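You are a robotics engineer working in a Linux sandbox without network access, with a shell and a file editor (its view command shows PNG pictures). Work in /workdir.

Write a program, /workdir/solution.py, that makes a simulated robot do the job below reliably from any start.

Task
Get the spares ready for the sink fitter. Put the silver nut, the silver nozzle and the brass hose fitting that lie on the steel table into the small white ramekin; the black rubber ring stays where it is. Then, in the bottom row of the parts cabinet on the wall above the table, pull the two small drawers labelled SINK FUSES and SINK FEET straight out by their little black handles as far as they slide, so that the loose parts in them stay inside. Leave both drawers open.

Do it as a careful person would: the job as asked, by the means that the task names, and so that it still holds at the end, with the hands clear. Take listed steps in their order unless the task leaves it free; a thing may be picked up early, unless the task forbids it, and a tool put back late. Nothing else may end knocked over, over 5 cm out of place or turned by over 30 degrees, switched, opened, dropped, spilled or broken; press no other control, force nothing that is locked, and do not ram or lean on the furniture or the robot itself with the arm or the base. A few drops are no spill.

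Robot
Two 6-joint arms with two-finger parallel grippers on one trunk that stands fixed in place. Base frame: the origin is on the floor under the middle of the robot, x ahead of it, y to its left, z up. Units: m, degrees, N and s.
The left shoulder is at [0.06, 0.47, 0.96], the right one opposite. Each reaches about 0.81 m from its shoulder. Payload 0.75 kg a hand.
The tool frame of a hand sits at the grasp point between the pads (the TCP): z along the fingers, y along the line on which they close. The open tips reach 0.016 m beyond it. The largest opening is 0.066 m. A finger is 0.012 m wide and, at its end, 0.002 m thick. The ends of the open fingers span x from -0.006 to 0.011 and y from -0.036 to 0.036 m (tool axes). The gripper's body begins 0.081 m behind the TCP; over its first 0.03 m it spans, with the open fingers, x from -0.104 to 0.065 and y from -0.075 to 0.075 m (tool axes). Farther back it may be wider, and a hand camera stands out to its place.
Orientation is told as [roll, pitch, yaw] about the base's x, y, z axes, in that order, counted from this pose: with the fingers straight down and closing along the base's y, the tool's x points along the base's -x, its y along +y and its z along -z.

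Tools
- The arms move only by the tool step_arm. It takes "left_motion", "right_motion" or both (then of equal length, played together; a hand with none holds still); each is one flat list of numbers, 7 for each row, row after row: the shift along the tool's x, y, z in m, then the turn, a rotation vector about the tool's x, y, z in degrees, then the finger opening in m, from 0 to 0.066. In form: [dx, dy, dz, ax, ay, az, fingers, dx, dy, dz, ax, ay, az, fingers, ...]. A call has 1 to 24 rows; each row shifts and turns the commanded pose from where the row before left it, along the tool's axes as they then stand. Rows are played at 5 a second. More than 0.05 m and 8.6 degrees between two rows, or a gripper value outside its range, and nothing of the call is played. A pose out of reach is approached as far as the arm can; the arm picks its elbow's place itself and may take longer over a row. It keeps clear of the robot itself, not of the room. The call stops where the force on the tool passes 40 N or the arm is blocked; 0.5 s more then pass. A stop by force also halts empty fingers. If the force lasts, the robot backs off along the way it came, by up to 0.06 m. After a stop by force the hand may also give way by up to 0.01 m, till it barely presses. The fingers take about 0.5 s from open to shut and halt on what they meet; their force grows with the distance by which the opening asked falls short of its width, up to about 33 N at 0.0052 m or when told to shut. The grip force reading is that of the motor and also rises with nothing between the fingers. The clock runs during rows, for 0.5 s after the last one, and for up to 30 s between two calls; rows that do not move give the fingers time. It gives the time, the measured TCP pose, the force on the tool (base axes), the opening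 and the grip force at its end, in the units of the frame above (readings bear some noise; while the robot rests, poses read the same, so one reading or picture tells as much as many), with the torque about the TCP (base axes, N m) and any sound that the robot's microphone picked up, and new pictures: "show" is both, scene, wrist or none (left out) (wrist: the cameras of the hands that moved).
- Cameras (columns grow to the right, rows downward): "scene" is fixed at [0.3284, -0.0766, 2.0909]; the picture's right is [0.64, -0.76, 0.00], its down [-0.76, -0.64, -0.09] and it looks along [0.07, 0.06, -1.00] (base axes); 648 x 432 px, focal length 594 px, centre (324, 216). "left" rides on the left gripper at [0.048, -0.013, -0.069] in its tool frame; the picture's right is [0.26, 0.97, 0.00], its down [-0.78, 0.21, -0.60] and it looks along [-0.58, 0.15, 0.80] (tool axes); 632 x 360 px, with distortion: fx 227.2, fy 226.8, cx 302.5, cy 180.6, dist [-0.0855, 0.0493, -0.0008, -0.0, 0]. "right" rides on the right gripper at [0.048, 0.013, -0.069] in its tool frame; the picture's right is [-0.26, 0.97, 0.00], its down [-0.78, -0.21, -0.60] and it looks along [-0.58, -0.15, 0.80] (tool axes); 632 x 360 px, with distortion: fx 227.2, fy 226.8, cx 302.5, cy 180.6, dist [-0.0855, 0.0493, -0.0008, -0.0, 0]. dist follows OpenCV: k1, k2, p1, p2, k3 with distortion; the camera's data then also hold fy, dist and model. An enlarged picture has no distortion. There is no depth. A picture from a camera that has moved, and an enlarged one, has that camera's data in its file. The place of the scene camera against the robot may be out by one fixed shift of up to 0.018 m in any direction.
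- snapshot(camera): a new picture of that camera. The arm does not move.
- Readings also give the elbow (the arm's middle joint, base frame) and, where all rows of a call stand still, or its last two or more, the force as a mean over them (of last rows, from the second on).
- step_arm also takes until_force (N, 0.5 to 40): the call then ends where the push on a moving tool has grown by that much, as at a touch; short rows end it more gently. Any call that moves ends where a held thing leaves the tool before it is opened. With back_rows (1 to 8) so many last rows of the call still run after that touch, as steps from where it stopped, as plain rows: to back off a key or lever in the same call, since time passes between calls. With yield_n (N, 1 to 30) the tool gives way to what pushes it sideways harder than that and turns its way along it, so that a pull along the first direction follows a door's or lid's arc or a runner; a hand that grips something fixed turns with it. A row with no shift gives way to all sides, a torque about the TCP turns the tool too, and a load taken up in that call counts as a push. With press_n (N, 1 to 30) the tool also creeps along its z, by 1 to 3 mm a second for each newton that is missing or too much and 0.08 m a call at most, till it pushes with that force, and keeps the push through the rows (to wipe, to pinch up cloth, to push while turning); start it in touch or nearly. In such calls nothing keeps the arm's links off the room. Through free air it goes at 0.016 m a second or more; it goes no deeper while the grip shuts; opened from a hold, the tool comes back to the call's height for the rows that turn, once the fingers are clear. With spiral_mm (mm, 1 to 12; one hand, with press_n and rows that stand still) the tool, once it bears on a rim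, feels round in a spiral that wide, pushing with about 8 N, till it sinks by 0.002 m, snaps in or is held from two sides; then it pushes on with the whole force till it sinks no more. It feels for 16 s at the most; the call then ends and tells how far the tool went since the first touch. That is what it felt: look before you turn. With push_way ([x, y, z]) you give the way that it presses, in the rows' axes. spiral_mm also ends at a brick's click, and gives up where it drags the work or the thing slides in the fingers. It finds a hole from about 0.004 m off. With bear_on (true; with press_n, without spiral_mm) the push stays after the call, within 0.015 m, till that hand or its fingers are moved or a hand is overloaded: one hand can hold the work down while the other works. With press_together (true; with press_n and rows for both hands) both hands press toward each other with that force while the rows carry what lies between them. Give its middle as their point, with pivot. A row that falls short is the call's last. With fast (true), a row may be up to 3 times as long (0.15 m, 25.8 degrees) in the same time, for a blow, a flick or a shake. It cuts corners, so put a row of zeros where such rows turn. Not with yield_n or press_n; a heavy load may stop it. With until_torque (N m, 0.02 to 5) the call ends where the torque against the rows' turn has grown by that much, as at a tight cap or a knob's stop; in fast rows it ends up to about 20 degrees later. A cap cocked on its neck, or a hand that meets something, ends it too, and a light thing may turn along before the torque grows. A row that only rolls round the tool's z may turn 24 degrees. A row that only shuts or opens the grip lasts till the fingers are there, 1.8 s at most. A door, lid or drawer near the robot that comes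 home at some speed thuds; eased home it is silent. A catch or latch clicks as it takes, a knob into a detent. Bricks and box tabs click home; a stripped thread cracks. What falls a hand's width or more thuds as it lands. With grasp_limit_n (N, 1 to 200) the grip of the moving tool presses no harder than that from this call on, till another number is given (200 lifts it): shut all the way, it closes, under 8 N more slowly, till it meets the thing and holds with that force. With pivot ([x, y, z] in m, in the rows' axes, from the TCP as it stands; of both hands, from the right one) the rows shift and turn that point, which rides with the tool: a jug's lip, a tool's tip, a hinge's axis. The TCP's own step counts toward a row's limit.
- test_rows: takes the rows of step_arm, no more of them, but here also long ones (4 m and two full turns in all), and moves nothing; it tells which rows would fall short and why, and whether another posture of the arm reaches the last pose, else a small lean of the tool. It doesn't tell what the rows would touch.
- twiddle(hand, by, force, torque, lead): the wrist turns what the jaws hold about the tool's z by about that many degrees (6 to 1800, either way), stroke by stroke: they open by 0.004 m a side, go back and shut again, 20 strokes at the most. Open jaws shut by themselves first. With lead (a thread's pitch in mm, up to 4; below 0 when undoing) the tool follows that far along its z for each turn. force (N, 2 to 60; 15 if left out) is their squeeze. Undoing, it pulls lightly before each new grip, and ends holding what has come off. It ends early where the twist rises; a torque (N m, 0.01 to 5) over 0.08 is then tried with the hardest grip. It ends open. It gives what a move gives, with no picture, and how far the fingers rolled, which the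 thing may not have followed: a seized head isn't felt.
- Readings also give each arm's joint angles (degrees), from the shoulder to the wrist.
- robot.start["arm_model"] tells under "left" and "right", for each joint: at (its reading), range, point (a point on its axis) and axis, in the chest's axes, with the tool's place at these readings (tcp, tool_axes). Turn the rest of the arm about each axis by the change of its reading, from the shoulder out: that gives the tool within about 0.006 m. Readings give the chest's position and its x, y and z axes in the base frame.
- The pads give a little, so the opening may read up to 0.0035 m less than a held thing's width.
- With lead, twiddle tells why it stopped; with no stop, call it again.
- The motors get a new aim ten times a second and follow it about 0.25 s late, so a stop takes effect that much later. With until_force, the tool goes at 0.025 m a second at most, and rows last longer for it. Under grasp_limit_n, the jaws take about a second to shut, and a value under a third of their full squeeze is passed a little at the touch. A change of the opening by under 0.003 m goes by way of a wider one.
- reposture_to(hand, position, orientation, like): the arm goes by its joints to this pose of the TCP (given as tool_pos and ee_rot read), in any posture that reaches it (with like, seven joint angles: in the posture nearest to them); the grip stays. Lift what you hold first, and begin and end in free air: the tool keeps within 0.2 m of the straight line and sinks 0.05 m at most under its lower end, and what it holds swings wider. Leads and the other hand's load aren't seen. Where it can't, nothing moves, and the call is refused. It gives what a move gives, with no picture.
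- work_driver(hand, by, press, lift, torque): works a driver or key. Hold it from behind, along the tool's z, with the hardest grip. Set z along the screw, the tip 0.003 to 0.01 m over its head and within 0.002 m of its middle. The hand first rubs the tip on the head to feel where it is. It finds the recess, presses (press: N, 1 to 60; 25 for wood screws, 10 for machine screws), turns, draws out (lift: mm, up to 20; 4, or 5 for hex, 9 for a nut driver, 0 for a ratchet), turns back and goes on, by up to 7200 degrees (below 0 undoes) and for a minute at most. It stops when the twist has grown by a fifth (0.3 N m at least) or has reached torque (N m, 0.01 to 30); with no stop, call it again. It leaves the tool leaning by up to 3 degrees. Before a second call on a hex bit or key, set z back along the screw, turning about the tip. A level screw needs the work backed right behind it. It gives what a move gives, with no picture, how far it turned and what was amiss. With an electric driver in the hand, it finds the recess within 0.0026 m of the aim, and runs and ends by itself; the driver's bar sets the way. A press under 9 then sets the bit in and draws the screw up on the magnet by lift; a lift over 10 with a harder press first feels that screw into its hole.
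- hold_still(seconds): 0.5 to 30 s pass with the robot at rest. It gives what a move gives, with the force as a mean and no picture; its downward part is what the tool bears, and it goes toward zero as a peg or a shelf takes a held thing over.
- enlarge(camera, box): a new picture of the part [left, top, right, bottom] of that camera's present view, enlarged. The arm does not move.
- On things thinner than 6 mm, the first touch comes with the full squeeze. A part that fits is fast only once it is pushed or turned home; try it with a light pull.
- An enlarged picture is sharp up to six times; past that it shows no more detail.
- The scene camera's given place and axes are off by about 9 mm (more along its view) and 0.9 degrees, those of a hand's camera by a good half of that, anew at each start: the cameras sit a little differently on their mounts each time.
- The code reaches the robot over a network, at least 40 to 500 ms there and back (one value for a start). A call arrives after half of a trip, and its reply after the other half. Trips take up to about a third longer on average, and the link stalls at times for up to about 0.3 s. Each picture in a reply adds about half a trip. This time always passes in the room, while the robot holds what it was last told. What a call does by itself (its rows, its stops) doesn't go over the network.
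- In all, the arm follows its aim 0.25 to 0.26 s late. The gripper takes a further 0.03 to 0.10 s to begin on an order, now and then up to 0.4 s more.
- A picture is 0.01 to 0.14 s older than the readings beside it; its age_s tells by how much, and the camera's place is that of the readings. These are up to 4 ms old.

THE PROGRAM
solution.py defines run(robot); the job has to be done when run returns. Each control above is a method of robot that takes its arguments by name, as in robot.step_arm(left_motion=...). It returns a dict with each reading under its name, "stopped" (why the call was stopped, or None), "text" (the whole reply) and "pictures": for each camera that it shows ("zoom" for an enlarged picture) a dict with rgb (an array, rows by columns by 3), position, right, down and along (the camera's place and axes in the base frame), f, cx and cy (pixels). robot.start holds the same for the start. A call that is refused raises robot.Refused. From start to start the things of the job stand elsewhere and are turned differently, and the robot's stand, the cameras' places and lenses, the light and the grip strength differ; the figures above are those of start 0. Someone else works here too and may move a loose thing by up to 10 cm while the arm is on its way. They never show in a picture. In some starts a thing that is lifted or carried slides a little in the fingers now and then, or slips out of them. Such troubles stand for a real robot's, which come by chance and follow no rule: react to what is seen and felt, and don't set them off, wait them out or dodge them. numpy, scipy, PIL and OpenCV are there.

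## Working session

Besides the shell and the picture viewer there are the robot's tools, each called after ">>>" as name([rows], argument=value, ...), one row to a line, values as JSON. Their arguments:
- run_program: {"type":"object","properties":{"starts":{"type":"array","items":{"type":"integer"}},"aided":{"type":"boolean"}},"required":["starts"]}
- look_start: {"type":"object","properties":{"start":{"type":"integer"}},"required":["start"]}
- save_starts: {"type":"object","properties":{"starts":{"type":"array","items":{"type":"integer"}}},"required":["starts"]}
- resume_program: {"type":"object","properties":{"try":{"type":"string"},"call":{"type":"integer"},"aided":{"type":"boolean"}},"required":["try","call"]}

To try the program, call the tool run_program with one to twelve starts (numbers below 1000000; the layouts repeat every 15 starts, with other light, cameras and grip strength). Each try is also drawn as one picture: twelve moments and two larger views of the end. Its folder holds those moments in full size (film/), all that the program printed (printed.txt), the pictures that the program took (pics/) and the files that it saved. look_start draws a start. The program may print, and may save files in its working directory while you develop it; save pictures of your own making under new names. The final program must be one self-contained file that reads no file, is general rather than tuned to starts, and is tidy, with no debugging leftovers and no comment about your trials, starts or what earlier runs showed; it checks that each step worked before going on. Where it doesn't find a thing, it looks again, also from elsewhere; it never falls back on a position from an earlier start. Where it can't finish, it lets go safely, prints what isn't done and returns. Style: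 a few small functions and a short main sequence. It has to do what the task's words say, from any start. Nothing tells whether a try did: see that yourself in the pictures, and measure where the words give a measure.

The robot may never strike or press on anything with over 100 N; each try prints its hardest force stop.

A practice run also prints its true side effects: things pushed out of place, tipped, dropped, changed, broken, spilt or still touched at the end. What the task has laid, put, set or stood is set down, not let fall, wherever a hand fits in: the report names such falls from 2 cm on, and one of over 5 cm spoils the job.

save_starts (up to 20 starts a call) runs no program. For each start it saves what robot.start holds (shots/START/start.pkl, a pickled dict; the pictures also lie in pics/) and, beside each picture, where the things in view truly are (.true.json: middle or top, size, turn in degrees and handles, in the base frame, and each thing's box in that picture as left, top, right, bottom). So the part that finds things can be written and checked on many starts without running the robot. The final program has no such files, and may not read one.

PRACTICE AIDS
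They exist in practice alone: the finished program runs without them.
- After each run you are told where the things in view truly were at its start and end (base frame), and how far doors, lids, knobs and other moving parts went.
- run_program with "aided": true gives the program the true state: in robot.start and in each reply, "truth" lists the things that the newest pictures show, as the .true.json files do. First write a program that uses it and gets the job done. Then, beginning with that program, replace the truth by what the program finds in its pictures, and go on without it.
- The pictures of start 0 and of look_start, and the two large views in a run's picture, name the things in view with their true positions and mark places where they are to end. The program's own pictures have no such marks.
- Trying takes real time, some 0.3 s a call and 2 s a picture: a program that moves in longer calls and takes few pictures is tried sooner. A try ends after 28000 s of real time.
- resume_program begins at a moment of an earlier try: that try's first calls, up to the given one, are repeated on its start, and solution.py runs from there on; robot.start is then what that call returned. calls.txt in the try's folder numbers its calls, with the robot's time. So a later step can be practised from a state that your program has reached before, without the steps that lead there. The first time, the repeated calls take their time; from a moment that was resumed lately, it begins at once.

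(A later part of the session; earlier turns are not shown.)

```bash
cd /workdir; ls; ls dev; wc -l dev/p*.py
```

```text
dev
pics
runs
shots
solution.py
start0
build.sh
common.py
ed.py
faults.json
lib0.py
mont.py
old
ov.py
p1_model.py
p2_sight.py
p3_arm.py
p4_job.py
ramekins.json
show.py
showlog.py
t_bias.py
t_bias2.py
t_bias3.py
t_cab.py
t_cab2.py
t_dims.py
t_dims2.py
t_edge.py
t_empty.py
t_false.py
t_far.py
t_find.py
t_fing.py
t_flow.py
t_hgrip.py
t_label.py
t_moved.py
t_plan.py
t_plate.py
t_ram.py
t_reach.py
t_room.py
t_room2.py
t_room3.py
t_room4.py
t_room5.py
t_room6.py
t_slide.py
t_surv.py
t_surv2.py
t_surv3.py
t_sysid.py
t_tab.py
t_track.py
t_ways.py
tr.sh
vis.py
x_base.py
x_data.py
x_fault.py
x_flip.py
x_fric.py
x_job.py
x_log.py
x_peek.py
x_sysid.py
x_truth.py
  166 dev/p1_model.py
  405 dev/p2_sight.py
  261 dev/p3_arm.py
  529 dev/p4_job.py
 1361 total
```

```bash
cd /workdir/dev; cat p1_model.py p3_arm.py
```

```text
"""Put three spares into the ramekin, then pull two labelled drawers fully open.

Every place comes from the pictures: known shapes are fitted to their edges, first
with the scene camera and then, close up, with the camera of the working hand.
The constants are the shapes of the robot, the furniture and the parts, in metres.
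"""
import itertools
from collections import namedtuple
from contextlib import contextmanager

import cv2
import numpy as np
from scipy.optimize import least_squares
from scipy.spatial.transform import Rotation

PARTS = ("nut", "nozzle", "hose fitting")
LABELS = ("SINK FUSES", "SINK FEET")

# The robot.
SHOULDER = {"left": np.array([0.06, 0.47, 0.96]), "right": np.array([0.06, -0.47, 0.96])}
UPPER_ARM, FOREARM, HAND = 0.3059, 0.3, 0.1997
JOINT_LOW = np.radians([-170, -88, 15, -85, -100, -168])
JOINT_HIGH = np.radians([170, 80, 163, 85, 122, 168])
USUAL_ERROR = np.r_[np.radians([1.5, 1.5, 1.5, 4, 2.5, 2.5]), 0.012, 0.012, 0.006]    # of six joints and three axes
PLATE = np.array([[-0.24, -0.61, 0.0], [0.18, 0.61, 0.835]])
OTHER_ARM = {"left": np.array([[0, -0.65, 0], [0.26, -0.13, 1.35]]),
             "right": np.array([[0, 0.13, 0], [0.26, 0.65, 1.35]])}
OPEN = 0.066
FINGER_CORNER = np.array([0.008, 0, 0.016])

# The furniture, in the room frame: its origin is on the floor under the handle of the
# cabinet's bottom right drawer, x runs left along the wall and y out of the wall.
TABLE = np.array([[-0.087, -0.165], [0.61, 0.199]])
TABLE_Z, FLOOR_Z = 0.88, 0.885    # its top, and the ramekin's floor
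HANDLE_Z, COLUMN, ROW, FRONT, TRAVEL = 1.228, 0.105, 0.085, -0.026, 0.13
CABINET = np.array([[-0.056, -0.19, 1.19], [0.581, FRONT, 1.541]])
FURNITURE = np.array([
    CABINET,
    [[-0.035, -0.19, 1.22], [0.56, 0.004, 1.49]],     # its handles
    [[-1.5, -0.6, 0.0], [1.5, -0.19, 2.5]],           # wall
    [[-0.087, -0.19, 0.0], [0.61, -0.175, 0.96]],     # splashback
    [[-0.35, -0.19, 1.02], [-0.245, -0.065, 1.7]],    # can crusher
    [[-0.39, -0.19, 1.15], [-0.24, -0.06, 1.7]],      # its head
    [[0.385, 0.43, 0.0], [1.2, 1.5, 0.92]],           # side counter
    [[0.46, 0.45, 0.0], [1.2, 1.5, 1.03]],            # what stands on it
    [[0.6, 0.43, 0.0], [1.2, 1.5, 1.2]],
])
UP = np.array([0.0, 0, 1])


class Trouble(Exception):
    """A step did not work out."""


# ---------------------------------------------------------------- geometry

def rot(axes, angles):
    return Rotation.from_euler(axes, angles, degrees=True).as_matrix()


def frame(place, turn=np.eye(3)):
    """One pose or an array of poses, as 4 x 4 matrices."""
    pose = np.zeros((*np.broadcast_shapes(np.shape(place)[:-1], turn.shape[:-2]), 4, 4))
    pose[..., :3, :3], pose[..., :3, 3], pose[..., 3, 3] = turn, place, 1
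    return pose


def apply(pose, points):
    return np.asarray(points) @ np.swapaxes(pose[..., :3, :3], -1, -2) + pose[..., :3, 3]


def length(v):
    return np.linalg.norm(v, axis=-1)


def unit(v):
    return v / np.maximum(length(v), 1e-12)[..., None]


def between(start, end, shares):
    """Poses along the straight way from one pose to another."""
    shares = np.reshape(shares, (-1, 1))
    turn = Rotation.from_matrix(end[:3, :3] @ start[:3, :3].T).as_rotvec()
    return frame(start[:3, 3] + shares * (end - start)[:3, 3],
                 Rotation.from_rotvec(shares * turn).as_matrix() @ start[:3, :3])


def degrees_apart(a, b):
    return Rotation.from_matrix(a[:3, :3] @ b[:3, :3].T).magnitude() * 180 / np.pi


def upright(pose):
    return pose[2, 2] > 0.9


def levelling(pose):
    """The least turn that brings a pose's z axis upright."""
    return Rotation.align_vectors([UP], [pose[:3, 2]])[0].as_matrix()


def standing(pose):
    """A pose's turn, set level if it is about upright."""
    return levelling(pose) @ pose[:3, :3] if upright(pose) else pose[:3, :3]


def pitch_of(poses):
    """How steeply the fingers point down, in radians."""
    return np.arcsin(-poses[..., 2, 2])


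def pointing(heading, pitch):
    """Tool axes with level jaws and the fingers `pitch` degrees below the horizon."""
    return rot("ZY", np.stack(np.broadcast_arrays(heading, 90 + pitch), -1))


def forward(side, q):
    """Elbow places and tool poses for joint angles."""
    upper = Rotation.from_euler("ZY", q[..., :2])
    fore = upper * Rotation.from_rotvec(q[..., 2:3] * [0, 1, 0])
    tool = (fore * Rotation.from_euler("ZYZ", q[..., 3:])).as_matrix()
    elbow = SHOULDER[side] + upper.apply(UPPER_ARM * UP)
    return elbow, frame(elbow + fore.apply(FOREARM * UP) + HAND * tool[..., 2], tool)


def inverse(side, pose):
    """Joint angles for tool poses; the elbow comes out straight where they are too far."""
    x, y, z = (pose[..., :3, 3] - HAND * pose[..., :3, 2] - SHOULDER[side]).T
    cosine = (x * x + y * y + z * z - UPPER_ARM ** 2 - FOREARM ** 2) / (2 * UPPER_ARM * FOREARM)
    bend = np.arccos(np.clip(cosine, -1, 1))
    lean = np.arctan2(np.hypot(x, y), z) - np.arctan2(FOREARM * np.sin(bend), UPPER_ARM + FOREARM * np.cos(bend))
    fore = Rotation.from_euler("ZY", np.stack([np.arctan2(y, x), lean + bend], -1))
    m = (fore.inv().as_matrix() @ pose[..., :3, :3]).T
    way = np.copysign(1, m[2, 0])
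    return np.stack([np.arctan2(y, x), lean, bend, np.arctan2(way * m[2, 1], way * m[2, 0]),
                     way * np.arccos(np.clip(m[2, 2], -1, 1)), np.arctan2(way * m[1, 2], -way * m[0, 2])], -1)


def reachable(q):
    return np.all((q > JOINT_LOW) & (q < JOINT_HIGH), -1) & (abs(q[..., 4]) > 0.15)


def gripper_balls(opening):
    """Balls (x, y, z, radius) in the tool frame that stand for the gripper."""
    balls = [[x, side * (opening / 2 + thick), 0.016 - back, 0]
             for back in np.linspace(0, 0.06, 16) for x in (0.008 + 0.28 * back, -0.003 - 0.36 * back)
             for thick in (0, 0.002 + 0.42 * back) for side in (-1, 1)]
    balls += [[x, y, -0.09, 0.018] for x in (-0.01, 0.01) for y in np.linspace(-0.062, 0.062, 7)]
    balls += [[0.052, y, -0.08, 0.014] for y in (-0.013, 0.013)]
    balls += [[-0.098, 0, -0.11, 0.03], [-0.065, 0, -0.12, 0.025]]
    return np.array(balls + [[0, 0, z, 0.038] for z in (-0.125, -0.16, -0.2)])


def spread_out(poses, points):
    """The same points, carried by each of an array of poses."""
    return points @ poses[:, :3, :3].transpose(0, 2, 1) + poses[:, None, :3, 3]


def box_gap(points, box):
    beyond = np.maximum(box[0] - points, points - box[1])
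    return length(np.maximum(beyond, 0)) + np.minimum(beyond.max(-1), 0)


def tube_gap(points, place, inner, outer, top):
    """Distance to an upright tube that stands on the table."""
    section = np.stack([length(points[..., :2] - place[:2]), points[..., 2]], -1)
    return box_gap(section, np.array([[inner, 0], [outer, top]]))


# ---------------------------------------------------------------- moving

def hand_balls(opening, load):
    if not load:
        return gripper_balls(opening)
    hull = apply(load[1], SHAPES[load[0]].hull[::3])
    return np.r_[gripper_balls(opening), np.c_[hull, np.zeros(len(hull))]]


class Arm:
    """One arm. Its goals are true tool poses; it learns from its camera how far its readings are off them."""

    def __init__(self, side, world):
        self.side, self.world, self.robot = side, world, world.robot
        self.read(self.robot.start)
        self.aim, self.grip = self.reading, OPEN
        self.sag, self.slack = np.zeros(6), np.zeros(6)
        self.offsets, self.shift, self.bearings = np.zeros(6), np.zeros(3), []
        self.lens = View(self.robot.start["pictures"][side], np.linalg.inv(self.reading))
        self.mount = NO_FIT
        self.load = None    # the name of the part in the hand and its pose in the tool frame

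    def order(self, control, **arguments):
        """Call a control of the robot and take in its readings."""
        try:
            reply = getattr(self.robot, control)(**arguments)
        except self.robot.Refused as refusal:
            raise Trouble(f"{control} was refused: {refusal}")
        self.read(reply)
        return reply

    def read(self, reply):
        turn = rot("xyz", reply[self.side + "_ee_rot"]) @ np.diag([-1.0, 1, -1])
        self.reading, self.width = frame(reply[self.side + "_tool_pos"], turn), reply[self.side + "_grip_width"]

    def true(self, q):
        """Where the elbow and the tool truly are when the joints read so."""
        elbow, tool = forward(self.side, q + self.offsets)
        return elbow + self.shift, frame(self.shift) @ tool

    @property
    def angles(self):
        return inverse(self.side, self.reading)

    @property
    def pose(self):
        return self.true(self.angles)[1]

    def joints(self, poses):
        return inverse(self.side, frame(-self.shift) @ poses) - self.offsets

    def take_bearing(self, seen, known, turns):
        """Take note that what the hand sees at one pose lies at another, and fit its errors to all such notes.

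        `turns` tells about which of the three axes the sighting shows a turn. The newest place is met exactly.
        """
        weights = np.r_[np.full(3, 1 / 0.0025), np.divide(turns, np.radians(1.5))]
        self.bearings.append((self.angles, np.linalg.inv(self.pose) @ seen, known, weights))
        q, in_hand, known, weights = map(np.array, zip(*self.bearings))

        def misses(errors):
            seen = frame(errors[6:]) @ forward(self.side, q + errors[:6])[1] @ in_hand
            twist = Rotation.from_matrix((seen @ np.linalg.inv(known))[:, :3, :3])
            return np.c_[(seen - known)[:, :3, 3], twist.as_rotvec()]

        def residuals(shares):
            return np.r_[(weights * misses(USUAL_ERROR * shares)).ravel(), shares]

        errors = USUAL_ERROR * least_squares(residuals, np.zeros(9), loss="soft_l1").x
        self.offsets, self.shift = errors[:6], errors[6:] - misses(errors)[-1, :3]

    @contextmanager
    def on_trial(self):
        """If a step fails, draw back and forget the bearings taken in it, as they may have been the cause."""
        trusted = self.offsets, self.shift, self.bearings[:]
        try:
            yield
        except Trouble:
            self.rest()
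            self.offsets, self.shift, self.bearings = trusted
            raise

    def clearance(self, q, opening, skip=()):
        """Least gap, for each row of joint angles, between the arm with its load and all else."""
        balls, (elbow, tool) = hand_balls(opening, self.load), self.true(q)
        wrist, upper_arm = apply(tool, -HAND * UP), (elbow + SHOULDER[self.side]) / 2
        links = [np.linspace(elbow, end, 8, axis=1) for end in (wrist, upper_arm)]
        points = np.concatenate([spread_out(tool, balls[:, :3]), *links], 1)
        gaps = np.minimum(self.world.gaps(points, skip), box_gap(points, OTHER_ARM[self.side]))
        return (gaps - np.r_[balls[:, 3], np.full(16, 0.045)]).min(1)

    def play(self, poses):
        """Send the commanded pose through these poses. False if the arm stopped on the way."""
        steps = [self.aim]
        for pose in poses:
            parts = int(max(length((pose - steps[-1])[:3, 3]) / 0.045, degrees_apart(pose, steps[-1]) / 8)) + 1
            steps += list(between(steps[-1], pose, np.arange(1, parts + 1) / parts))
        for first in range(1, len(steps), 24):
            rows, aim = [], self.aim
            for pose in steps[first:first + 24]:
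                step, aim = np.linalg.inv(aim) @ pose, pose
                rows += [*step[:3, 3], *Rotation.from_matrix(step[:3, :3]).as_rotvec(degrees=True), self.grip]
            reply = self.order("step_arm", **{self.side + "_motion": [float(v) for v in rows]})
            stopped = reply["stopped"] or "short" in reply["text"]
            self.aim, self.slack = (self.reading, -self.sag) if stopped else (aim, self.slack)
            if self.load and self.width < 0.004:
                (name, _), self.load = self.load, None
                raise Trouble(f"the {name} slipped out of the fingers")
            if stopped:
                return False
        return True

    def follow(self, path, pace):
        """Go along a path of joint angles, the command leading by the joints' sag and friction."""
        reach = length((self.reading[:3, 3] - SHOULDER[self.side])[:2])
        band = np.radians([0.13, 0.45 + 1.05 * reach, 0.3, 0.1, 0.17, 0.05])
        self.sag = np.clip(inverse(self.side, self.aim) - self.angles - self.slack, -0.045, 0.045)
        strides = np.maximum(length(np.diff(forward(self.side, path)[1][:, :3, 3], axis=0)) / pace,
                             abs(np.diff(path, axis=0)).max(1) / (3.5 * pace))
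        way = np.r_[0, np.cumsum(strides + 1e-6)]
        t = np.linspace(0, 1, int(1.2 * way[-1]) + 3)
        q = np.stack([np.interp((t + t * t * (3 - 2 * t)) / 2 * way[-1], way, joint) for joint in path.T], 1)
        commands = []
        for k in range(len(q)):
            ahead = np.clip((q[min(k + 3, len(q) - 1)] - q[k]) / np.radians(0.15), -1, 1) ** 3
            self.slack = self.slack + ahead * band - abs(ahead) * self.slack
            commands.append(q[k] + self.sag + self.slack)
        commands = np.array(commands)
        commands[:, 2] = np.maximum(commands[:, 2], 0.15)
        return self.play(forward(self.side, commands)[1])

    def glide(self, goal, pace=0.012):
        """Go straight to a pose."""
        path = self.joints(between(self.pose, goal, np.linspace(0, 1, 9)))
        if path[:, 2].min() < 0.15 or np.ptp(np.sign(path[:, 4])):
            raise Trouble(f"out of the {self.side} arm's reach")
        return self.follow(path, pace)

    def settle(self, goal, within):
        """Glide to a pose until the readings agree with it."""
        for _ in range(4):
            askew = degrees_apart(goal, self.pose) > 2
            if length((goal - self.pose)[:3, 3]) < within and not askew:
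                return
            if not self.glide(goal if askew else frame(goal[:3, 3], self.pose[:3, :3])):
                break
        if length((goal - self.pose)[:3, 3]) > within + 0.008:
            raise Trouble(f"the {self.side} hand is held up")

    def pause(self):
        """Take back the lead that overcame the joints' friction, so that they don't creep on."""
        aim, self.slack = inverse(self.side, self.aim) - self.slack, np.zeros(6)
        self.play([forward(self.side, aim)[1]])

    def relax(self):
        """Stop pressing on whatever the hand touches."""
        self.slack, self.sag[0] = np.zeros(6), 0    # no weight turns the first joint
        self.play([forward(self.side, self.angles + self.sag)[1]])

    def lower(self, goal):
        """Sink to a pose, or onto what is in the way."""
        self.glide(frame(0.008 * UP) @ goal, 0.008)
        height, before = (self.pose - goal)[2, 3], np.inf
        while 0.003 < height < before - 0.002:
            self.glide(frame(max(height - 0.008, 0) * UP) @ goal, 0.008)
            height, before = (self.pose - goal)[2, 3], height
        self.relax()

    def fingers(self, opening):
        self.grip = float(np.clip(opening, 0, OPEN))
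        self.play([self.aim] * 3)

    def back_off(self):
        """If the arm is close to something, shift the hand the way that gains the most room."""
        if self.clearance(self.angles[None], self.grip)[0] < 0.005:
            steps = 0.01 * unit(np.mgrid[-1:2, -1:2, -1:2].reshape(3, -1).T)
            paths = [self.joints(frame(count * steps) @ self.pose) for count in range(1, 6)]
            room = sum(np.where(reachable(q), self.clearance(q, self.grip), -1) for q in paths)
            self.glide(frame(5 * steps[room.argmax()]) @ self.pose)

    def detour(self, end):
        """A path of joint angles to `end`: the direct one if it is clear, else a short one round by a third posture."""
        start, random = self.angles, np.random.default_rng(0)
        first, last = self.clearance(np.array([start, end]), self.grip)
        best, least_cost, least_gap = None, np.inf, -np.inf
        for spread in [0] + [0.4, 0.2, 0.1, 0.04] * 60:
            via = best[15] + spread * random.normal(size=6) if spread else (start + end) / 2
            if spread and (not reachable(via) or via[4] * end[4] < 0 or via[2] < min(start[2], end[2])):
                continue
            path = np.r_[np.linspace(start, via, 16), np.linspace(via, end, 16)[1:]]
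            places = self.true(path)[1][:, :3, 3]
            way = np.r_[0, np.cumsum(length(np.diff(places, axis=0)))]
            gaps, wanted = self.clearance(path, self.grip), np.minimum(first + 0.2 * way, last + 0.2 * (way[-1] - way))
            tight = (np.minimum(wanted, 0.025) - gaps).max()
            if not spread and tight < 0.002:
                return path
            overlap = max(min(first, last, 0) - gaps.min(), 0)
            cost = tight + 5 * overlap + 0.04 * way[-1] + 0.004 * length(via - (start + end) / 2)
            if self.load:    # carry it low, and away from the table's edge
                cost += 0.15 * (places[:, 2].max() + self.world.off_table(places).max())
            if cost < least_cost:
                best, least_cost, least_gap = path, cost, gaps.min()
        if least_gap < min(first, last, 0) - 0.01:
            raise Trouble(f"no clear way for the {self.side} arm")
        return best

    def travel(self, goal):
        """Go through free air to a pose, and use the new background to check the camera."""
        end = self.joints(goal)
        if not reachable(end):
            raise Trouble(f"out of the {self.side} arm's reach")
        if end[4] * self.angles[4] < 0:
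            self.flip_wrist(np.sign(end[4]))
        for _ in range(4):
            if self.follow(self.detour(end), 0.022 if self.load else 0.035) or length((goal - self.pose)[:3, 3]) < 0.02:
                return self.calibrate()
        raise Trouble(f"the {self.side} arm keeps being stopped")

    def folded(self, lean, bend, wrist):
        """Joint angles that hold the hand over the robot's own plate, clear of the room."""
        return np.radians([-70 if self.side == "left" else 70, lean, bend, 0, wrist, 0])

    def flip_wrist(self, way):
        """Bend the wrist through straight to its other side: down for the table, up for the drawers."""
        self.travel(self.true(self.folded(-10, 102, -30 * way))[1])
        goal = forward(self.side, self.folded(-10, 102, 30 * way))[1]
        turn = Rotation.from_matrix(goal[:3, :3] @ np.diag([-1.0, 1, -1])).as_euler("xyz", degrees=True)
        like = [70, -21, 0, 113, 0, 30 * way, 0]
        self.order("reposture_to", hand=self.side, position=goal[:3, 3].tolist(), orientation=turn.tolist(), like=like)
        self.aim = goal
        if degrees_apart(goal, self.reading) > 10:
            self.aim = self.reading
            raise Trouble(f"the {self.side} wrist did not come round")

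    def rest(self):
        goal = self.true(self.folded(-16, 107, 74))[1]
        if length((goal - self.pose)[:3, 3]) > 0.04:
            self.back_off()
            self.travel(goal)

    def look(self, point, radius):
        """The hand camera's view of a ball round a point."""
        point, size = apply(np.linalg.inv(self.pose), point), self.lens.size
        half = size / 2 * np.clip(2 * radius * self.lens.f / length(point - self.lens.eye) / size[1], 0.25, 1)
        middle = np.clip(self.lens.project(apply(self.mount.pose, point)), half, size - half)
        box = [int(v) for v in (*middle - half, *middle + half)]
        picture = self.robot.enlarge(camera=self.side, box=box)["pictures"]["zoom"]
        self.reading = View(picture).pose @ np.linalg.inv(self.lens.pose)
        return View(picture, self.pose @ np.linalg.inv(self.reading @ self.mount.pose))

    def calibrate(self):
        """Learn from the fingertips how the camera sits on the hand, unless that is well known."""
        if self.mount.score < 0.9 and self.width > 0.04:
            view = self.look(apply(self.pose, 0.01 * UP), 0.04)
            shape, pose = fingertips(self.width), self.pose
            pose = view.fit(shape, pose, view.leeway(pose[:3, 3], 0.016, 0.02), 0.0003, 0.0012, 60000).pose
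            fit = view.fit(shape, pose, view.leeway(pose[:3, 3], 0.002, 0.004), 0.0003, 0.0003)
            if fit.score > max(self.mount.score, 0.5):
                self.mount = fit._replace(pose=self.mount.pose @ np.linalg.inv(self.pose) @ fit.pose)
```

```bash
cd /workdir/dev; sed -n 1,330p p4_job.py
```

```text
# ---------------------------------------------------------------- the parts

# How high over the table the fingertips close on an upright part, with a shallow and with a steep hand.
GRIP_HEIGHTS = {"nut": (0.0135, 0.0135), "nozzle": (0.0165, 0.013), "hose fitting": (0.0265, 0.0225)}
JAWS, LIFT = 0.046, 0.05
RIM = TABLE_Z + SHAPES["ramekin"].height
GRAIN = {**dict.fromkeys(SHAPES, 0.0003), "ramekin": 0.0006}


def find(arm, name, place, reach):
    """The best fit of a thing, however it may lie, within reach of a place. Half out of view, it scores nothing."""
    shape, grain, fits = SHAPES[name], GRAIN[name], [NO_FIT]
    view = arm.look(place, shape.height + reach)
    tilt = min(250 * reach, 10)
    leeway = np.diag([reach, reach, min(reach, 0.025), *np.radians([tilt, tilt, 13])])
    for way in ("upright", "fallen") if name in PARTS else ("upright",):
        guesses = [shape.resting(place, turn) for turn in shape.turns(way)]
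        tries = int(1.5e6 * reach / len(guesses) ** 0.5)
        for fit in best_of((view.fit(shape, pose, leeway, grain, 4 * grain, tries) for pose in guesses), 6):
            fit = view.fit(shape, fit.pose, view.leeway(fit.pose[:3, 3], 0.003, 0.008, 4, 13), grain, grain)
            shown = view.shows(apply(fit.pose, shape.hull)).mean()
            if shown > 0.3 and arm.world.off_table(fit.pose[:3, 3]) < 0.02 and right_colour(view, name, fit.pose):
                fits.append(fit if shown > 0.75 else fit._replace(score=0))
    return best_of(fits)[0]


def track(arm, name, pose, reach, tilt):
    """The fit of a thing close to where the hand expects it."""
    shape, grain = SHAPES[name], GRAIN[name]
    view = arm.look(apply(pose, shape.middle), shape.height + reach)
    leeway = np.diag([reach, reach, reach, *np.radians([tilt, tilt, 13])])
    return view.fit(shape, pose, leeway, grain, 3 * grain, 20000, 20, toll=0.04)


def steer_by(arm, name, fit):
    """Learn from a fit of a thing on the table how far off the hand truly is."""
    shape, place = SHAPES[name], arm.world.middle(name)
    arm.world.things[name] = known = shape.resting(place, standing(fit.pose))
    turns = [1, 1, 0] if upright(known) else [0, 0, 0]
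    arm.take_bearing(fit.pose @ frame(shape.middle), known @ frame(shape.middle), turns)


def spot(arm, name, reach):
    """Steer by a thing if the hand camera sees it about where it is thought to be. True if so."""
    place = arm.world.middle(name)
    near = find(arm, name, place, reach)
    there = near.score > 0.5 or near.score > max(0.36, find(arm, name, place, 0.06).score - 0.08)
    if there:
        steer_by(arm, name, near)
    return there


def close_in(arm, name, goal, within, reach):
    """Go to a pose beside a thing. True if the picture agrees that the hand is there."""
    arm.settle(goal, within)
    arm.pause()
    fit = track(arm, name, arm.world.things[name], reach, 3)
    if fit.score < 0.27:
        raise Trouble(f"lost sight of the {name}")
    steer_by(arm, name, fit)
    return length((goal - arm.pose)[:3, 3]) < within + 0.0005


def hand_turns(arm, place):
    """The ways in which a hand might point at a place."""
    x, y, _ = place - SHOULDER[arm.side]
    headings, pitches = np.meshgrid(np.degrees(np.arctan2(y, x)) + np.arange(-60, 61, 10), np.arange(25, 90, 5))
    return pointing(headings.ravel(), pitches.ravel())


def ease(arm, poses, opening, skip=()):
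    """How well an arm can take each pose: with room about it, a bent elbow and an untwisted wrist."""
    q = arm.joints(poses)
    value, able = np.full(len(q), -np.inf), reachable(q) & (q[:, 4] > 0.2)
    if able.any():
        q, gap = q[able], arm.clearance(q[able], opening, skip)
        comfort = np.interp(q[:, 2], [0, 0.47, 0.6], [-9.4, 1.4, 1.8]) - 0.2 * abs(q[:, 3]) - 0.15 * abs(q[:, 5])
        value[able] = np.where(gap > 0.001, 150 * np.minimum(gap, 0.005) + comfort, -np.inf)
    return value


def ramekin_pitch(arm):
    """The steepest pitch at which an arm reaches into the ramekin with ease."""
    place = arm.world.middle("ramekin") if "ramekin" in arm.world.things else arm.world.room[:3, 3] + TABLE_Z * UP
    turns = hand_turns(arm, place)
    value = ease(arm, frame(place + 0.01 * turns[:, :, 2] * [1, 1, 0], turns), 0.02, skip=SHAPES) - 0.5 * turns[:, 2, 2]
    return pitch_of(turns[value.argmax()])


def plan_grip(arm, name, pose):
    """The worth of an arm's best grip on a part that lies so, and the tool's pose for it.

    The grip is as deep, and as steep, as the way into the ramekin allows, and leaves the camera's view free.
    """
    place, pitch = apply(pose, SHAPES[name].middle), np.clip(ramekin_pitch(arm), 0.6, 1.2)
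    turns = hand_turns(arm, place)
    corner = [*place[:2], TABLE_Z + (np.interp(pitch, [0.7, 1.1], GRIP_HEIGHTS[name]) if upright(pose) else 0.003)]
    grips = frame(corner + 0.002 * np.cross(turns[:, :, 1], UP), turns) @ frame(-FINGER_CORNER)
    ways = [grips, grips @ frame(-0.03 * UP), grips @ frame(-0.06 * UP), frame(LIFT * UP) @ grips]
    sight = arm.world.gaps(np.linspace(place, apply(ways[1], arm.lens.eye), 12)[2:], [name]).min(0)
    value = np.min([ease(arm, way, JAWS, [name]) for way in ways], 0)
    value += 100 * np.minimum(sight - 0.01, 0) - abs(pitch_of(turns) - pitch)
    if not upright(pose):
        along = abs(turns[:, :, 1] @ pose[:3, 2])
        value -= 4 * np.minimum(along, np.arccos(along) + 0.3)
    return value.max(), grips[value.argmax()]


def plan_look(arm, place, tried=()):
    """The worth and the pose of a steep look at a place, past the fingers; each try is from a new, farther spot."""
    side = arm.lens.eye[1]
    spots = np.array([[x, y, 0.1 + 0.03 * len(tried)] for x, y in ((0, 5 * side), (0.02, -7 * side))])
    poses = (frame(place, hand_turns(arm, place))[:, None] @ frame(-spots)).reshape(-1, 4, 4)
    value = np.minimum(ease(arm, poses, arm.grip), ease(arm, frame(-0.015 * UP) @ poses, arm.grip))
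    value -= 2 * abs(pitch_of(poses) - 1.15) + sum(3 * (length((poses - pose)[:, :3, 3]) < 0.06) for pose in tried)
    if arm.load:
        value -= 20 * np.maximum(arm.world.off_table(poses[:, :3, 3]), -0.08)
    return value.max(), poses[value.argmax()]


def face(arm, name):
    """Go to where the hand camera sees a thing, and sees it where the scene camera does."""
    world, reach, tried = arm.world, 0.02 if arm.bearings else 0.04, []
    for _ in range(3):
        place = world.middle(name)
        worth, pose = plan_look(arm, place, tried)
        if worth == -np.inf:
            raise Trouble(f"the {arm.side} arm has no view of the {name}")
        arm.travel(pose)
        if spot(arm, name, reach):
            return
        if arm.load:    # the way to the rest pose leads off the table
            break
        arm.rest()
        if name not in world.survey():
            world.things.pop(name)
        if name not in world.things:
            break
        if length(world.middle(name) - place) < 0.008:
            reach, tried = 0.05, tried + [pose]
    raise Trouble(f"the {name} is no longer where it was")


def take_hold(arm, name):
    world, shape = arm.world, SHAPES[name]
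    arm.fingers(JAWS)
    face(arm, name)
    worth, grip = plan_grip(arm, name, world.things[name])
    if worth == -np.inf:
        raise Trouble(f"the {arm.side} arm has no grip on the {name}")
    arm.travel(grip @ frame(-0.06 * UP))
    close_in(arm, name, grip @ frame(-0.06 * UP), 0.008, 0.016)
    close_in(arm, name, grip @ frame(-0.025 * UP), 0.004, 0.008)
    any(close_in(arm, name, grip, 0.0015, 0.004) for _ in range(4))
    if name == "nut" and upright(world.things[name]):    # rest the tips on its shoulder, to take all of its short neck
        arm.fingers(0.023)
        arm.glide(frame(-0.007 * UP) @ arm.pose, 0.008)
    held = np.linalg.inv(arm.pose) @ world.things[name]
    arm.fingers(0)
    if arm.width < 0.007:
        arm.fingers(JAWS)
        raise Trouble(f"the fingers missed the {name}")
    arm.load = name, frame([0, -apply(held, shape.middle)[1], 0]) @ held
    del world.things[name]
    world.stowed.pop(name, None)


def check_load(arm):
    """See whether the part has slid in the fingers."""
    name, held = arm.load
    fit = track(arm, name, arm.pose @ held, 0.01, 25)
    if fit.score > 0.33:
        arm.load = name, np.linalg.inv(arm.pose) @ fit.pose


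def holding_over(load, places, turns, level):
    """Tool poses that hold a load's middle over these places, with its lowest point on a level."""
    name, held = load
    places = places - turns @ apply(held, SHAPES[name].middle)
    places[..., 2] = level - (turns[..., 2, :] @ apply(held, SHAPES[name].hull).T).min(-1)
    return frame(places, turns)


def free_slots(world, name):
    """Places in the ramekin and their worth for a part: clear of the others, and leaving room for the next."""
    radius, grid = SHAPES[name].radius, np.mgrid[-0.024:0.025:0.004, -0.024:0.025:0.004, 0:1].reshape(3, -1).T
    grid = grid[length(grid) < 0.034 - radius]
    gaps = np.full(len(grid), 0.02)
    for place, inner, outer, _ in world.tubes(skip=["ramekin"]):
        gaps = np.minimum(gaps, length((world.middle("ramekin") + grid - place)[:, :2]) - outer)
    spare = np.minimum(gaps, length(grid - grid[:, None]) - radius).max(1) * (len(world.stowed) < len(PARTS) - 1)
    return world.middle("ramekin") + grid, 150 * (np.minimum(gaps - radius - 0.005, 0) + spare - spare.max())


def rise_to_clear(world, poses, balls):
    """By how much each pose has to be raised till the balls that it carries are clear of all things."""
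    points, margins, rise = spread_out(poses, balls[:, :3]), balls[:, 3] + 0.002, np.zeros(len(poses))
    for place, inner, outer, top in world.tubes():
        out = length(points[..., :2] - place[:2])
        over = (out > inner - margins) & (out < outer + margins)
        rise = np.maximum(rise, (over * (top + margins - points[..., 2])).max(1))
    return rise


def plan_release(arm, load, width):
    """The worth and the pose of the best hold for letting go of a load: low in the ramekin, and upright."""
    (name, held), balls, plans = load, hand_balls(width + 0.006, load), []
    slots, worth = free_slots(arm.world, name)
    for turn in hand_turns(arm, arm.world.middle("ramekin")):
        poses = holding_over(load, slots, turn, FLOOR_Z + 0.001)
        falls = rise_to_clear(arm.world, poses, balls)
        tilt = np.arccos(np.clip(turn[2] @ held[:3, 2], -1, 1))
        value = worth - 90 * falls - 300 * np.maximum(falls - 0.016, 0) - min(tilt, 0.8) ** 2
        plans += [(value[k], frame(falls[k] * UP) @ poses[k]) for k in np.argsort(-value)[:4]]
    value, poses = map(np.array, zip(*plans))
    value += np.minimum(ease(arm, poses, width, SHAPES), ease(arm, frame(0.05 * UP) @ poses, width, SHAPES))
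    return value.max(), poses[value.argmax()]


def release_pose(arm):
    worth, pose = plan_release(arm, arm.load, arm.width)
    if worth == -np.inf:
        raise Trouble(f"the {arm.side} arm can't reach into the ramekin")
    return pose


def over_rim(arm, pose):
    """A release pose, raised till the load hangs just over the rim, and drawn in from the ramekin's wall."""
    place = 0.3 * arm.world.middle("ramekin") + 0.7 * apply(pose @ arm.load[1], SHAPES[arm.load[0]].middle)
    return holding_over(arm.load, place, pose[:3, :3], RIM + 0.012)


def let_go(arm):
    """Open the fingers a little and lift them clear."""
    (name, held), arm.load = arm.load, None
    arm.world.note(name, arm.pose @ held)
    arm.fingers(arm.width + 0.009)
    arm.glide(frame(0.05 * UP) @ arm.pose, 0.008)


def put_in_ramekin(arm):
    """Carry the load low to the ramekin, lower it and let go; if it is held up on the way down, try again."""
    for short in (0.01, 0.01, 0.02):
        arm.travel(over_rim(arm, release_pose(arm)))
        fit = track(arm, "ramekin", arm.world.things["ramekin"], 0.012, 3)
        if fit.score > 0.36:
            steer_by(arm, "ramekin", fit)
        else:
            face(arm, "ramekin")
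        check_load(arm)
        goal = release_pose(arm)
        arm.travel(over_rim(arm, goal))
        close_in(arm, "ramekin", over_rim(arm, goal), 0.005, 0.01)
        arm.lower(goal)
        if (arm.pose - goal)[2, 3] < short:
            return let_go(arm)
        arm.glide(over_rim(arm, arm.pose))
    raise Trouble(f"the {arm.load[0]} doesn't go into the ramekin")


def set_down(arm):
    """Set the load on the table, straight below."""
    name, held = arm.load
    arm.lower(holding_over(arm.load, apply(arm.pose @ held, SHAPES[name].middle), arm.pose[:3, :3], TABLE_Z - 0.004))
    let_go(arm)


def pass_on(arm, taker):
    """Set the load down on a free place nearby, where the taker has a good grip on it."""
    check_load(arm)
    world, (name, held), origin = arm.world, arm.load, arm.pose[:3, 3]
    turns = hand_turns(arm, origin)
    tilts = np.arccos(np.clip(turns[:, 2] @ held[:3, 2], -1, 1))
    best = -np.inf, None
    for place in world.places(0.03, 0.05):
        if world.gaps(place[None] + 0.04 * UP)[0] > 0.035:
            poses = holding_over(arm.load, place, turns, TABLE_Z)
            value = np.minimum(ease(arm, poses, JAWS), ease(arm, frame(LIFT * UP) @ poses, JAWS)) - 4 * tilts
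            if value.max() > -np.inf:
                pose = poses[value.argmax()]
                worth = value.max() - 3 * length(place - origin) + plan_grip(taker, name, pose @ held)[0]
                best = max(best, (worth, pose), key=lambda plan: plan[0])
    if best[1] is None:
        raise Trouble(f"no place for the {name}")
    arm.travel(frame(LIFT * UP) @ best[1])
    set_down(arm)


def scout(arms, name):
    """Look for a thing with the hand cameras, first where the scene camera can't see, and tell it from the others."""
    world = arms[0].world
    for place in sorted(world.places(0.1, 0.05), key=world.in_sight):
        plans = {arm: plan_look(arm, place) for arm in arms}
        other, arm = sorted(arms, key=lambda arm: plans[arm][0])
        if plans[arm][0] > -np.inf:
            other.rest()
            arm.travel(plans[arm][1])
            fit = find(arm, name, place, 0.06)
            middle = apply(fit.pose, SHAPES[name].middle)
            rivals = (find(arm, rival, middle, 0.025) for rival in ("ring", *PARTS) if rival != name)
            if fit.score > 0.42 and all(rival.merit < fit.merit for rival in rivals):
                return world.note(name, fit.pose)
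    raise Trouble(f"the {name} is nowhere to be seen")


def carry(arm, taker):
    """Lift the load and take it to the ramekin, or pass it on to the taker. If that fails, put it back."""
    lifted = frame(LIFT * UP) @ arm.pose
    try:
        arm.world.follow_up("ramekin")
        arm.glide(lifted)
        put_in_ramekin(arm) if arm is taker else pass_on(arm, taker)
    finally:
        if arm.load:
            arm.travel(lifted)
            set_down(arm)


def fetch(arms, name):
    """Take a part to the ramekin or, if no arm reaches both, to where the other arm can fetch it."""
    world = arms[0].world
    for thing in ("ramekin", name):
        if thing not in world.things:
            scout(arms, thing)
    if name not in world.things:
        return
    pose = world.things[name]
    grips = {arm: plan_grip(arm, name, pose) for arm in arms}
```

```bash
cd /workdir/dev; sed -n 330,760p p4_job.py
```

```text
    grips = {arm: plan_grip(arm, name, pose) for arm in arms}
    releases = {arm: plan_release(arm, (name, np.linalg.inv(grips[arm][1]) @ pose), 0.014)[0] for arm in arms}
    relay = max(releases.values()) - 2
    worths = {arm: grips[arm][0] + max(releases[arm], relay) for arm in arms}
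    other, arm = sorted(arms, key=worths.get)
    if worths[arm] == -np.inf:
        raise Trouble(f"the {name} or the ramekin is out of reach")
    taker = arm if releases[arm] > relay else other
    other.rest()
    with arm.on_trial():
        if arm is taker:    # sight the ramekin first, so that the part can go there straight and low
            arm.fingers(0.01)
            face(arm, "ramekin")
        take_hold(arm, name)
    carry(arm, taker)


def stand_clear(arms):
    """Let go of whatever is held, and bring both arms to rest."""
    for arm in arms:
        if arm.load:
            set_down(arm)
        arm.rest()


def stow_parts(arms):
    """Fetch the parts in turn till the scene camera shows none of them left out of the ramekin."""
    world, tries = arms[0].world, dict.fromkeys(PARTS, 5)
    while True:
        stand_clear(arms)
        world.survey()
        name = max(world.left_out(), key=tries.get, default=None)
        if not name or tries[name] <= 0:
            return
        tries[name] -= 2 if world.missing(name) else 1
        attempt(fetch, arms, name)


# ---------------------------------------------------------------- the drawers

SWING = 110    # degrees that the hand turns for each metre of pull, which keeps the elbow bent


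def handle_grip(world, column, back=0.0, out=0.0):
    """The tool's pose for a handle, from below and from the right; or that pose drawn back and out from the wall."""
    pulled = world.pulled.get(column, 0)
    turn = rot("XZX", [-25, 35 + SWING * pulled, 90])
    return world.room @ frame(handle_place(column, 0, pulled + out), turn) @ frame([-0.003, 0, -0.006 - back])


def fronts_in_view(world, view, column):
    """The shape of the shut drawers that a view shows, from a column on to the left."""
    places = [handle_place(near, row) for near in range(6)[column:column + 3] for row in range(4)
              if row or near not in world.pulled]
    shown = [place for place, point in zip(places, apply(world.room, places))
             if view.shows(point) and not world.hidden(point, view.eye)]
    return drawer_fronts(shown or places, 0.004)


def sight_cabinet(arm, column, reach, tilt):
    """Learn where the hand truly is from the shut drawers that its camera has in view."""
    world = arm.world
    handle = apply(world.room, handle_place(column))
    view = arm.look(handle, 0.3)
    shape, turns = fronts_in_view(world, view, column), np.radians(tilt) * np.eye(3)
    lever = view.outline(shape, world.room)[0].mean(0) - arm.pose[:3, 3]
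    leeway = np.block([[reach * np.eye(3), 0 * turns], [np.cross(turns, lever), turns]])
    fit = view.fit(shape, world.room, leeway, 0.001, 0.004, int(4e6 * reach), 25)
    fit = view.fit(shape, fit.pose, view.leeway(handle, 0.006, 0.01, 3, 3), 0.0006, 0.0015)
    if fit.score < 0.38:
        raise Trouble("the drawer fronts were not made out")
    handle = frame(handle_place(column, 0, world.pulled.get(column, 0)))
    arm.take_bearing(fit.pose @ handle, world.room @ handle, [1, 1, 1])


def find_corner(arm, out):
    """Get the hand's bearing at the cabinet. The drawers look alike, but none lies right of its corner or below it."""
    world = arm.world
    arm.travel(handle_grip(world, 0, 0.06, out))
    sight_cabinet(arm, 0, 0.075, 14)
    for cell in ((-1, 0), (0, -1)):
        place = apply(world.room, handle_place(*cell))
        view = arm.look(place, 0.3)
        shape = drawer_fronts([handle_place(*cell)], 0.002)
        if view.fit(shape, world.room, view.leeway(place, 0.004, 0.004), 0.0006, 0.001).score > 0.4:
            arm.bearings.pop()
            arm.take_bearing(world.room @ frame(handle_place(*cell)), world.room @ frame(handle_place(0)), [1, 1, 1])
    return True


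def read_label(arm, column, back):
    """The wanted label that a drawer bears, if any, read from so far back."""
    world = arm.world
    arm.travel(handle_grip(world, column, back, 0.05))
    sight_cabinet(arm, column, 0.03, 6)
    view = arm.look(apply(world.room, handle_place(column, 0.35, FRONT)), 0.06)
    misfit, label = min((label_misfit(view, world.room, handle_place(column), label), label) for label in LABELS)
    return label if misfit < 0.36 else None


def find_drawers(arm):
    """Go along the bottom row, as far as the arm reaches, till the wanted labels are found. Gives their columns."""
    columns = {}
    arm.fingers(OPEN)
    for out, back in ((0.1, 0.06), (0.13, 0.1), (0.08, 0.03)):
        if len(columns) < len(LABELS) and attempt(find_corner, arm, out):
            for column in range(6):
                if len(columns) < len(LABELS) and reachable(arm.joints(handle_grip(arm.world, column, back, 0.05))):
                    columns[attempt(read_label, arm, column, back)] = column
                    columns.pop(None, None)
    return columns


def grip_handle(arm, column):
    world = arm.world
    arm.travel(handle_grip(world, column, 0.06, 0.05))
    sight_cabinet(arm, column, 0.025, 5)
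    for back, out, within in ((0.03, 0.01, 0.004), (0, 0, 0.003)):
        arm.settle(handle_grip(world, column, back, out), within)
        sight_cabinet(arm, column, 0.012, 3)
    arm.settle(handle_grip(world, column), 0.002)
    arm.fingers(0)
    if arm.width < 0.003:
        raise Trouble("the fingers missed the handle")


def draw_out(arm, column):
    """Pull slowly along the runners, stretch by stretch, and then in small steps. True if it felt the stop."""
    world, out = arm.world, arm.world.room[:3, 1]
    shut = arm.pose[:3, 3] @ out - world.pulled.setdefault(column, 0)
    stuck = False
    while not stuck and arm.width > 0.003 and world.pulled[column] < TRAVEL + 0.02:
        before = world.pulled[column]
        step = np.clip(TRAVEL - 0.005 - before, 0.006, 0.035)
        if step > 0.012:
            arm.relax()
        arm.glide(frame(step * out) @ arm.pose @ frame([0, 0, 0], rot("y", SWING * step)), step / 7)
        world.pulled[column] = arm.pose[:3, 3] @ out - shut
        stuck = world.pulled[column] < before + 0.003
    arm.relax()
    return stuck and arm.width > 0.003


def see_drawer(arm, column):
    """Look whether a drawer is about as far out as the hand felt, and else believe the picture."""
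    world = arm.world
    sight_cabinet(arm, column, 0.02, 4)
    view = arm.look(apply(world.room, handle_place(column)), 0.3)
    shape = drawer_fronts([handle_place(column)], 0.001)
    slide = np.c_[[[0.004], [0.01], [0.004]] * world.room[:3, :3].T, np.zeros((3, 3))]
    guesses = [world.room @ frame([0, out, 0]) for out in np.arange(0, 0.15, 0.015)]
    fit, = best_of(view.fit(shape, pose, slide, 0.0006, 0.002) for pose in guesses)
    seen = min((np.linalg.inv(world.room) @ fit.pose)[1, 3], TRAVEL)
    if fit.score > 0.35 and abs(seen - world.pulled[column]) > 0.018:
        world.pulled[column] = seen


def pull_drawer(arm, column):
    """True if the drawer has come to its stop and stays there."""
    arm.fingers(0.032)
    try:
        grip_handle(arm, column)
        at_stop = draw_out(arm, column)
    finally:
        arm.fingers(0.032)
        arm.glide(arm.pose @ frame(-0.05 * UP))
    see_drawer(arm, column)
    return at_stop and arm.world.pulled[column] > TRAVEL - 0.007


def open_drawers(arm):
    """Pull the drawers from left to right, since the hand comes from the right. Gives the labels of the open ones."""
    columns = find_drawers(arm)
    return [label for label in sorted(columns, key=columns.get, reverse=True)
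            if any(attempt(pull_drawer, arm, columns[label]) for _ in range(6))]


# ---------------------------------------------------------------- the job

def attempt(step, *arguments):
    """Gives what a step gives; if it runs into trouble, says so and gives None."""
    try:
        return step(*arguments)
    except Trouble as trouble:
        print(trouble)


def run(robot):
    world = attempt(World, robot)
    if not world:
        print("Not done: the parts are not in the ramekin and the drawers are shut.")
        return
    arms = [Arm(side, world) for side in ("right", "left")]
    attempt(stow_parts, arms)
    attempt(stand_clear, arms)
    opened = [] if arms[0].load else attempt(open_drawers, arms[0]) or []
    attempt(stand_clear, arms)
    undone = [f"the {name} is not in the ramekin" for name in world.left_out()]
    undone += [f"{label} is not fully open" for label in LABELS if label not in opened]
    print("Not done: " + "; ".join(undone) + "." if undone else "All done.")
```

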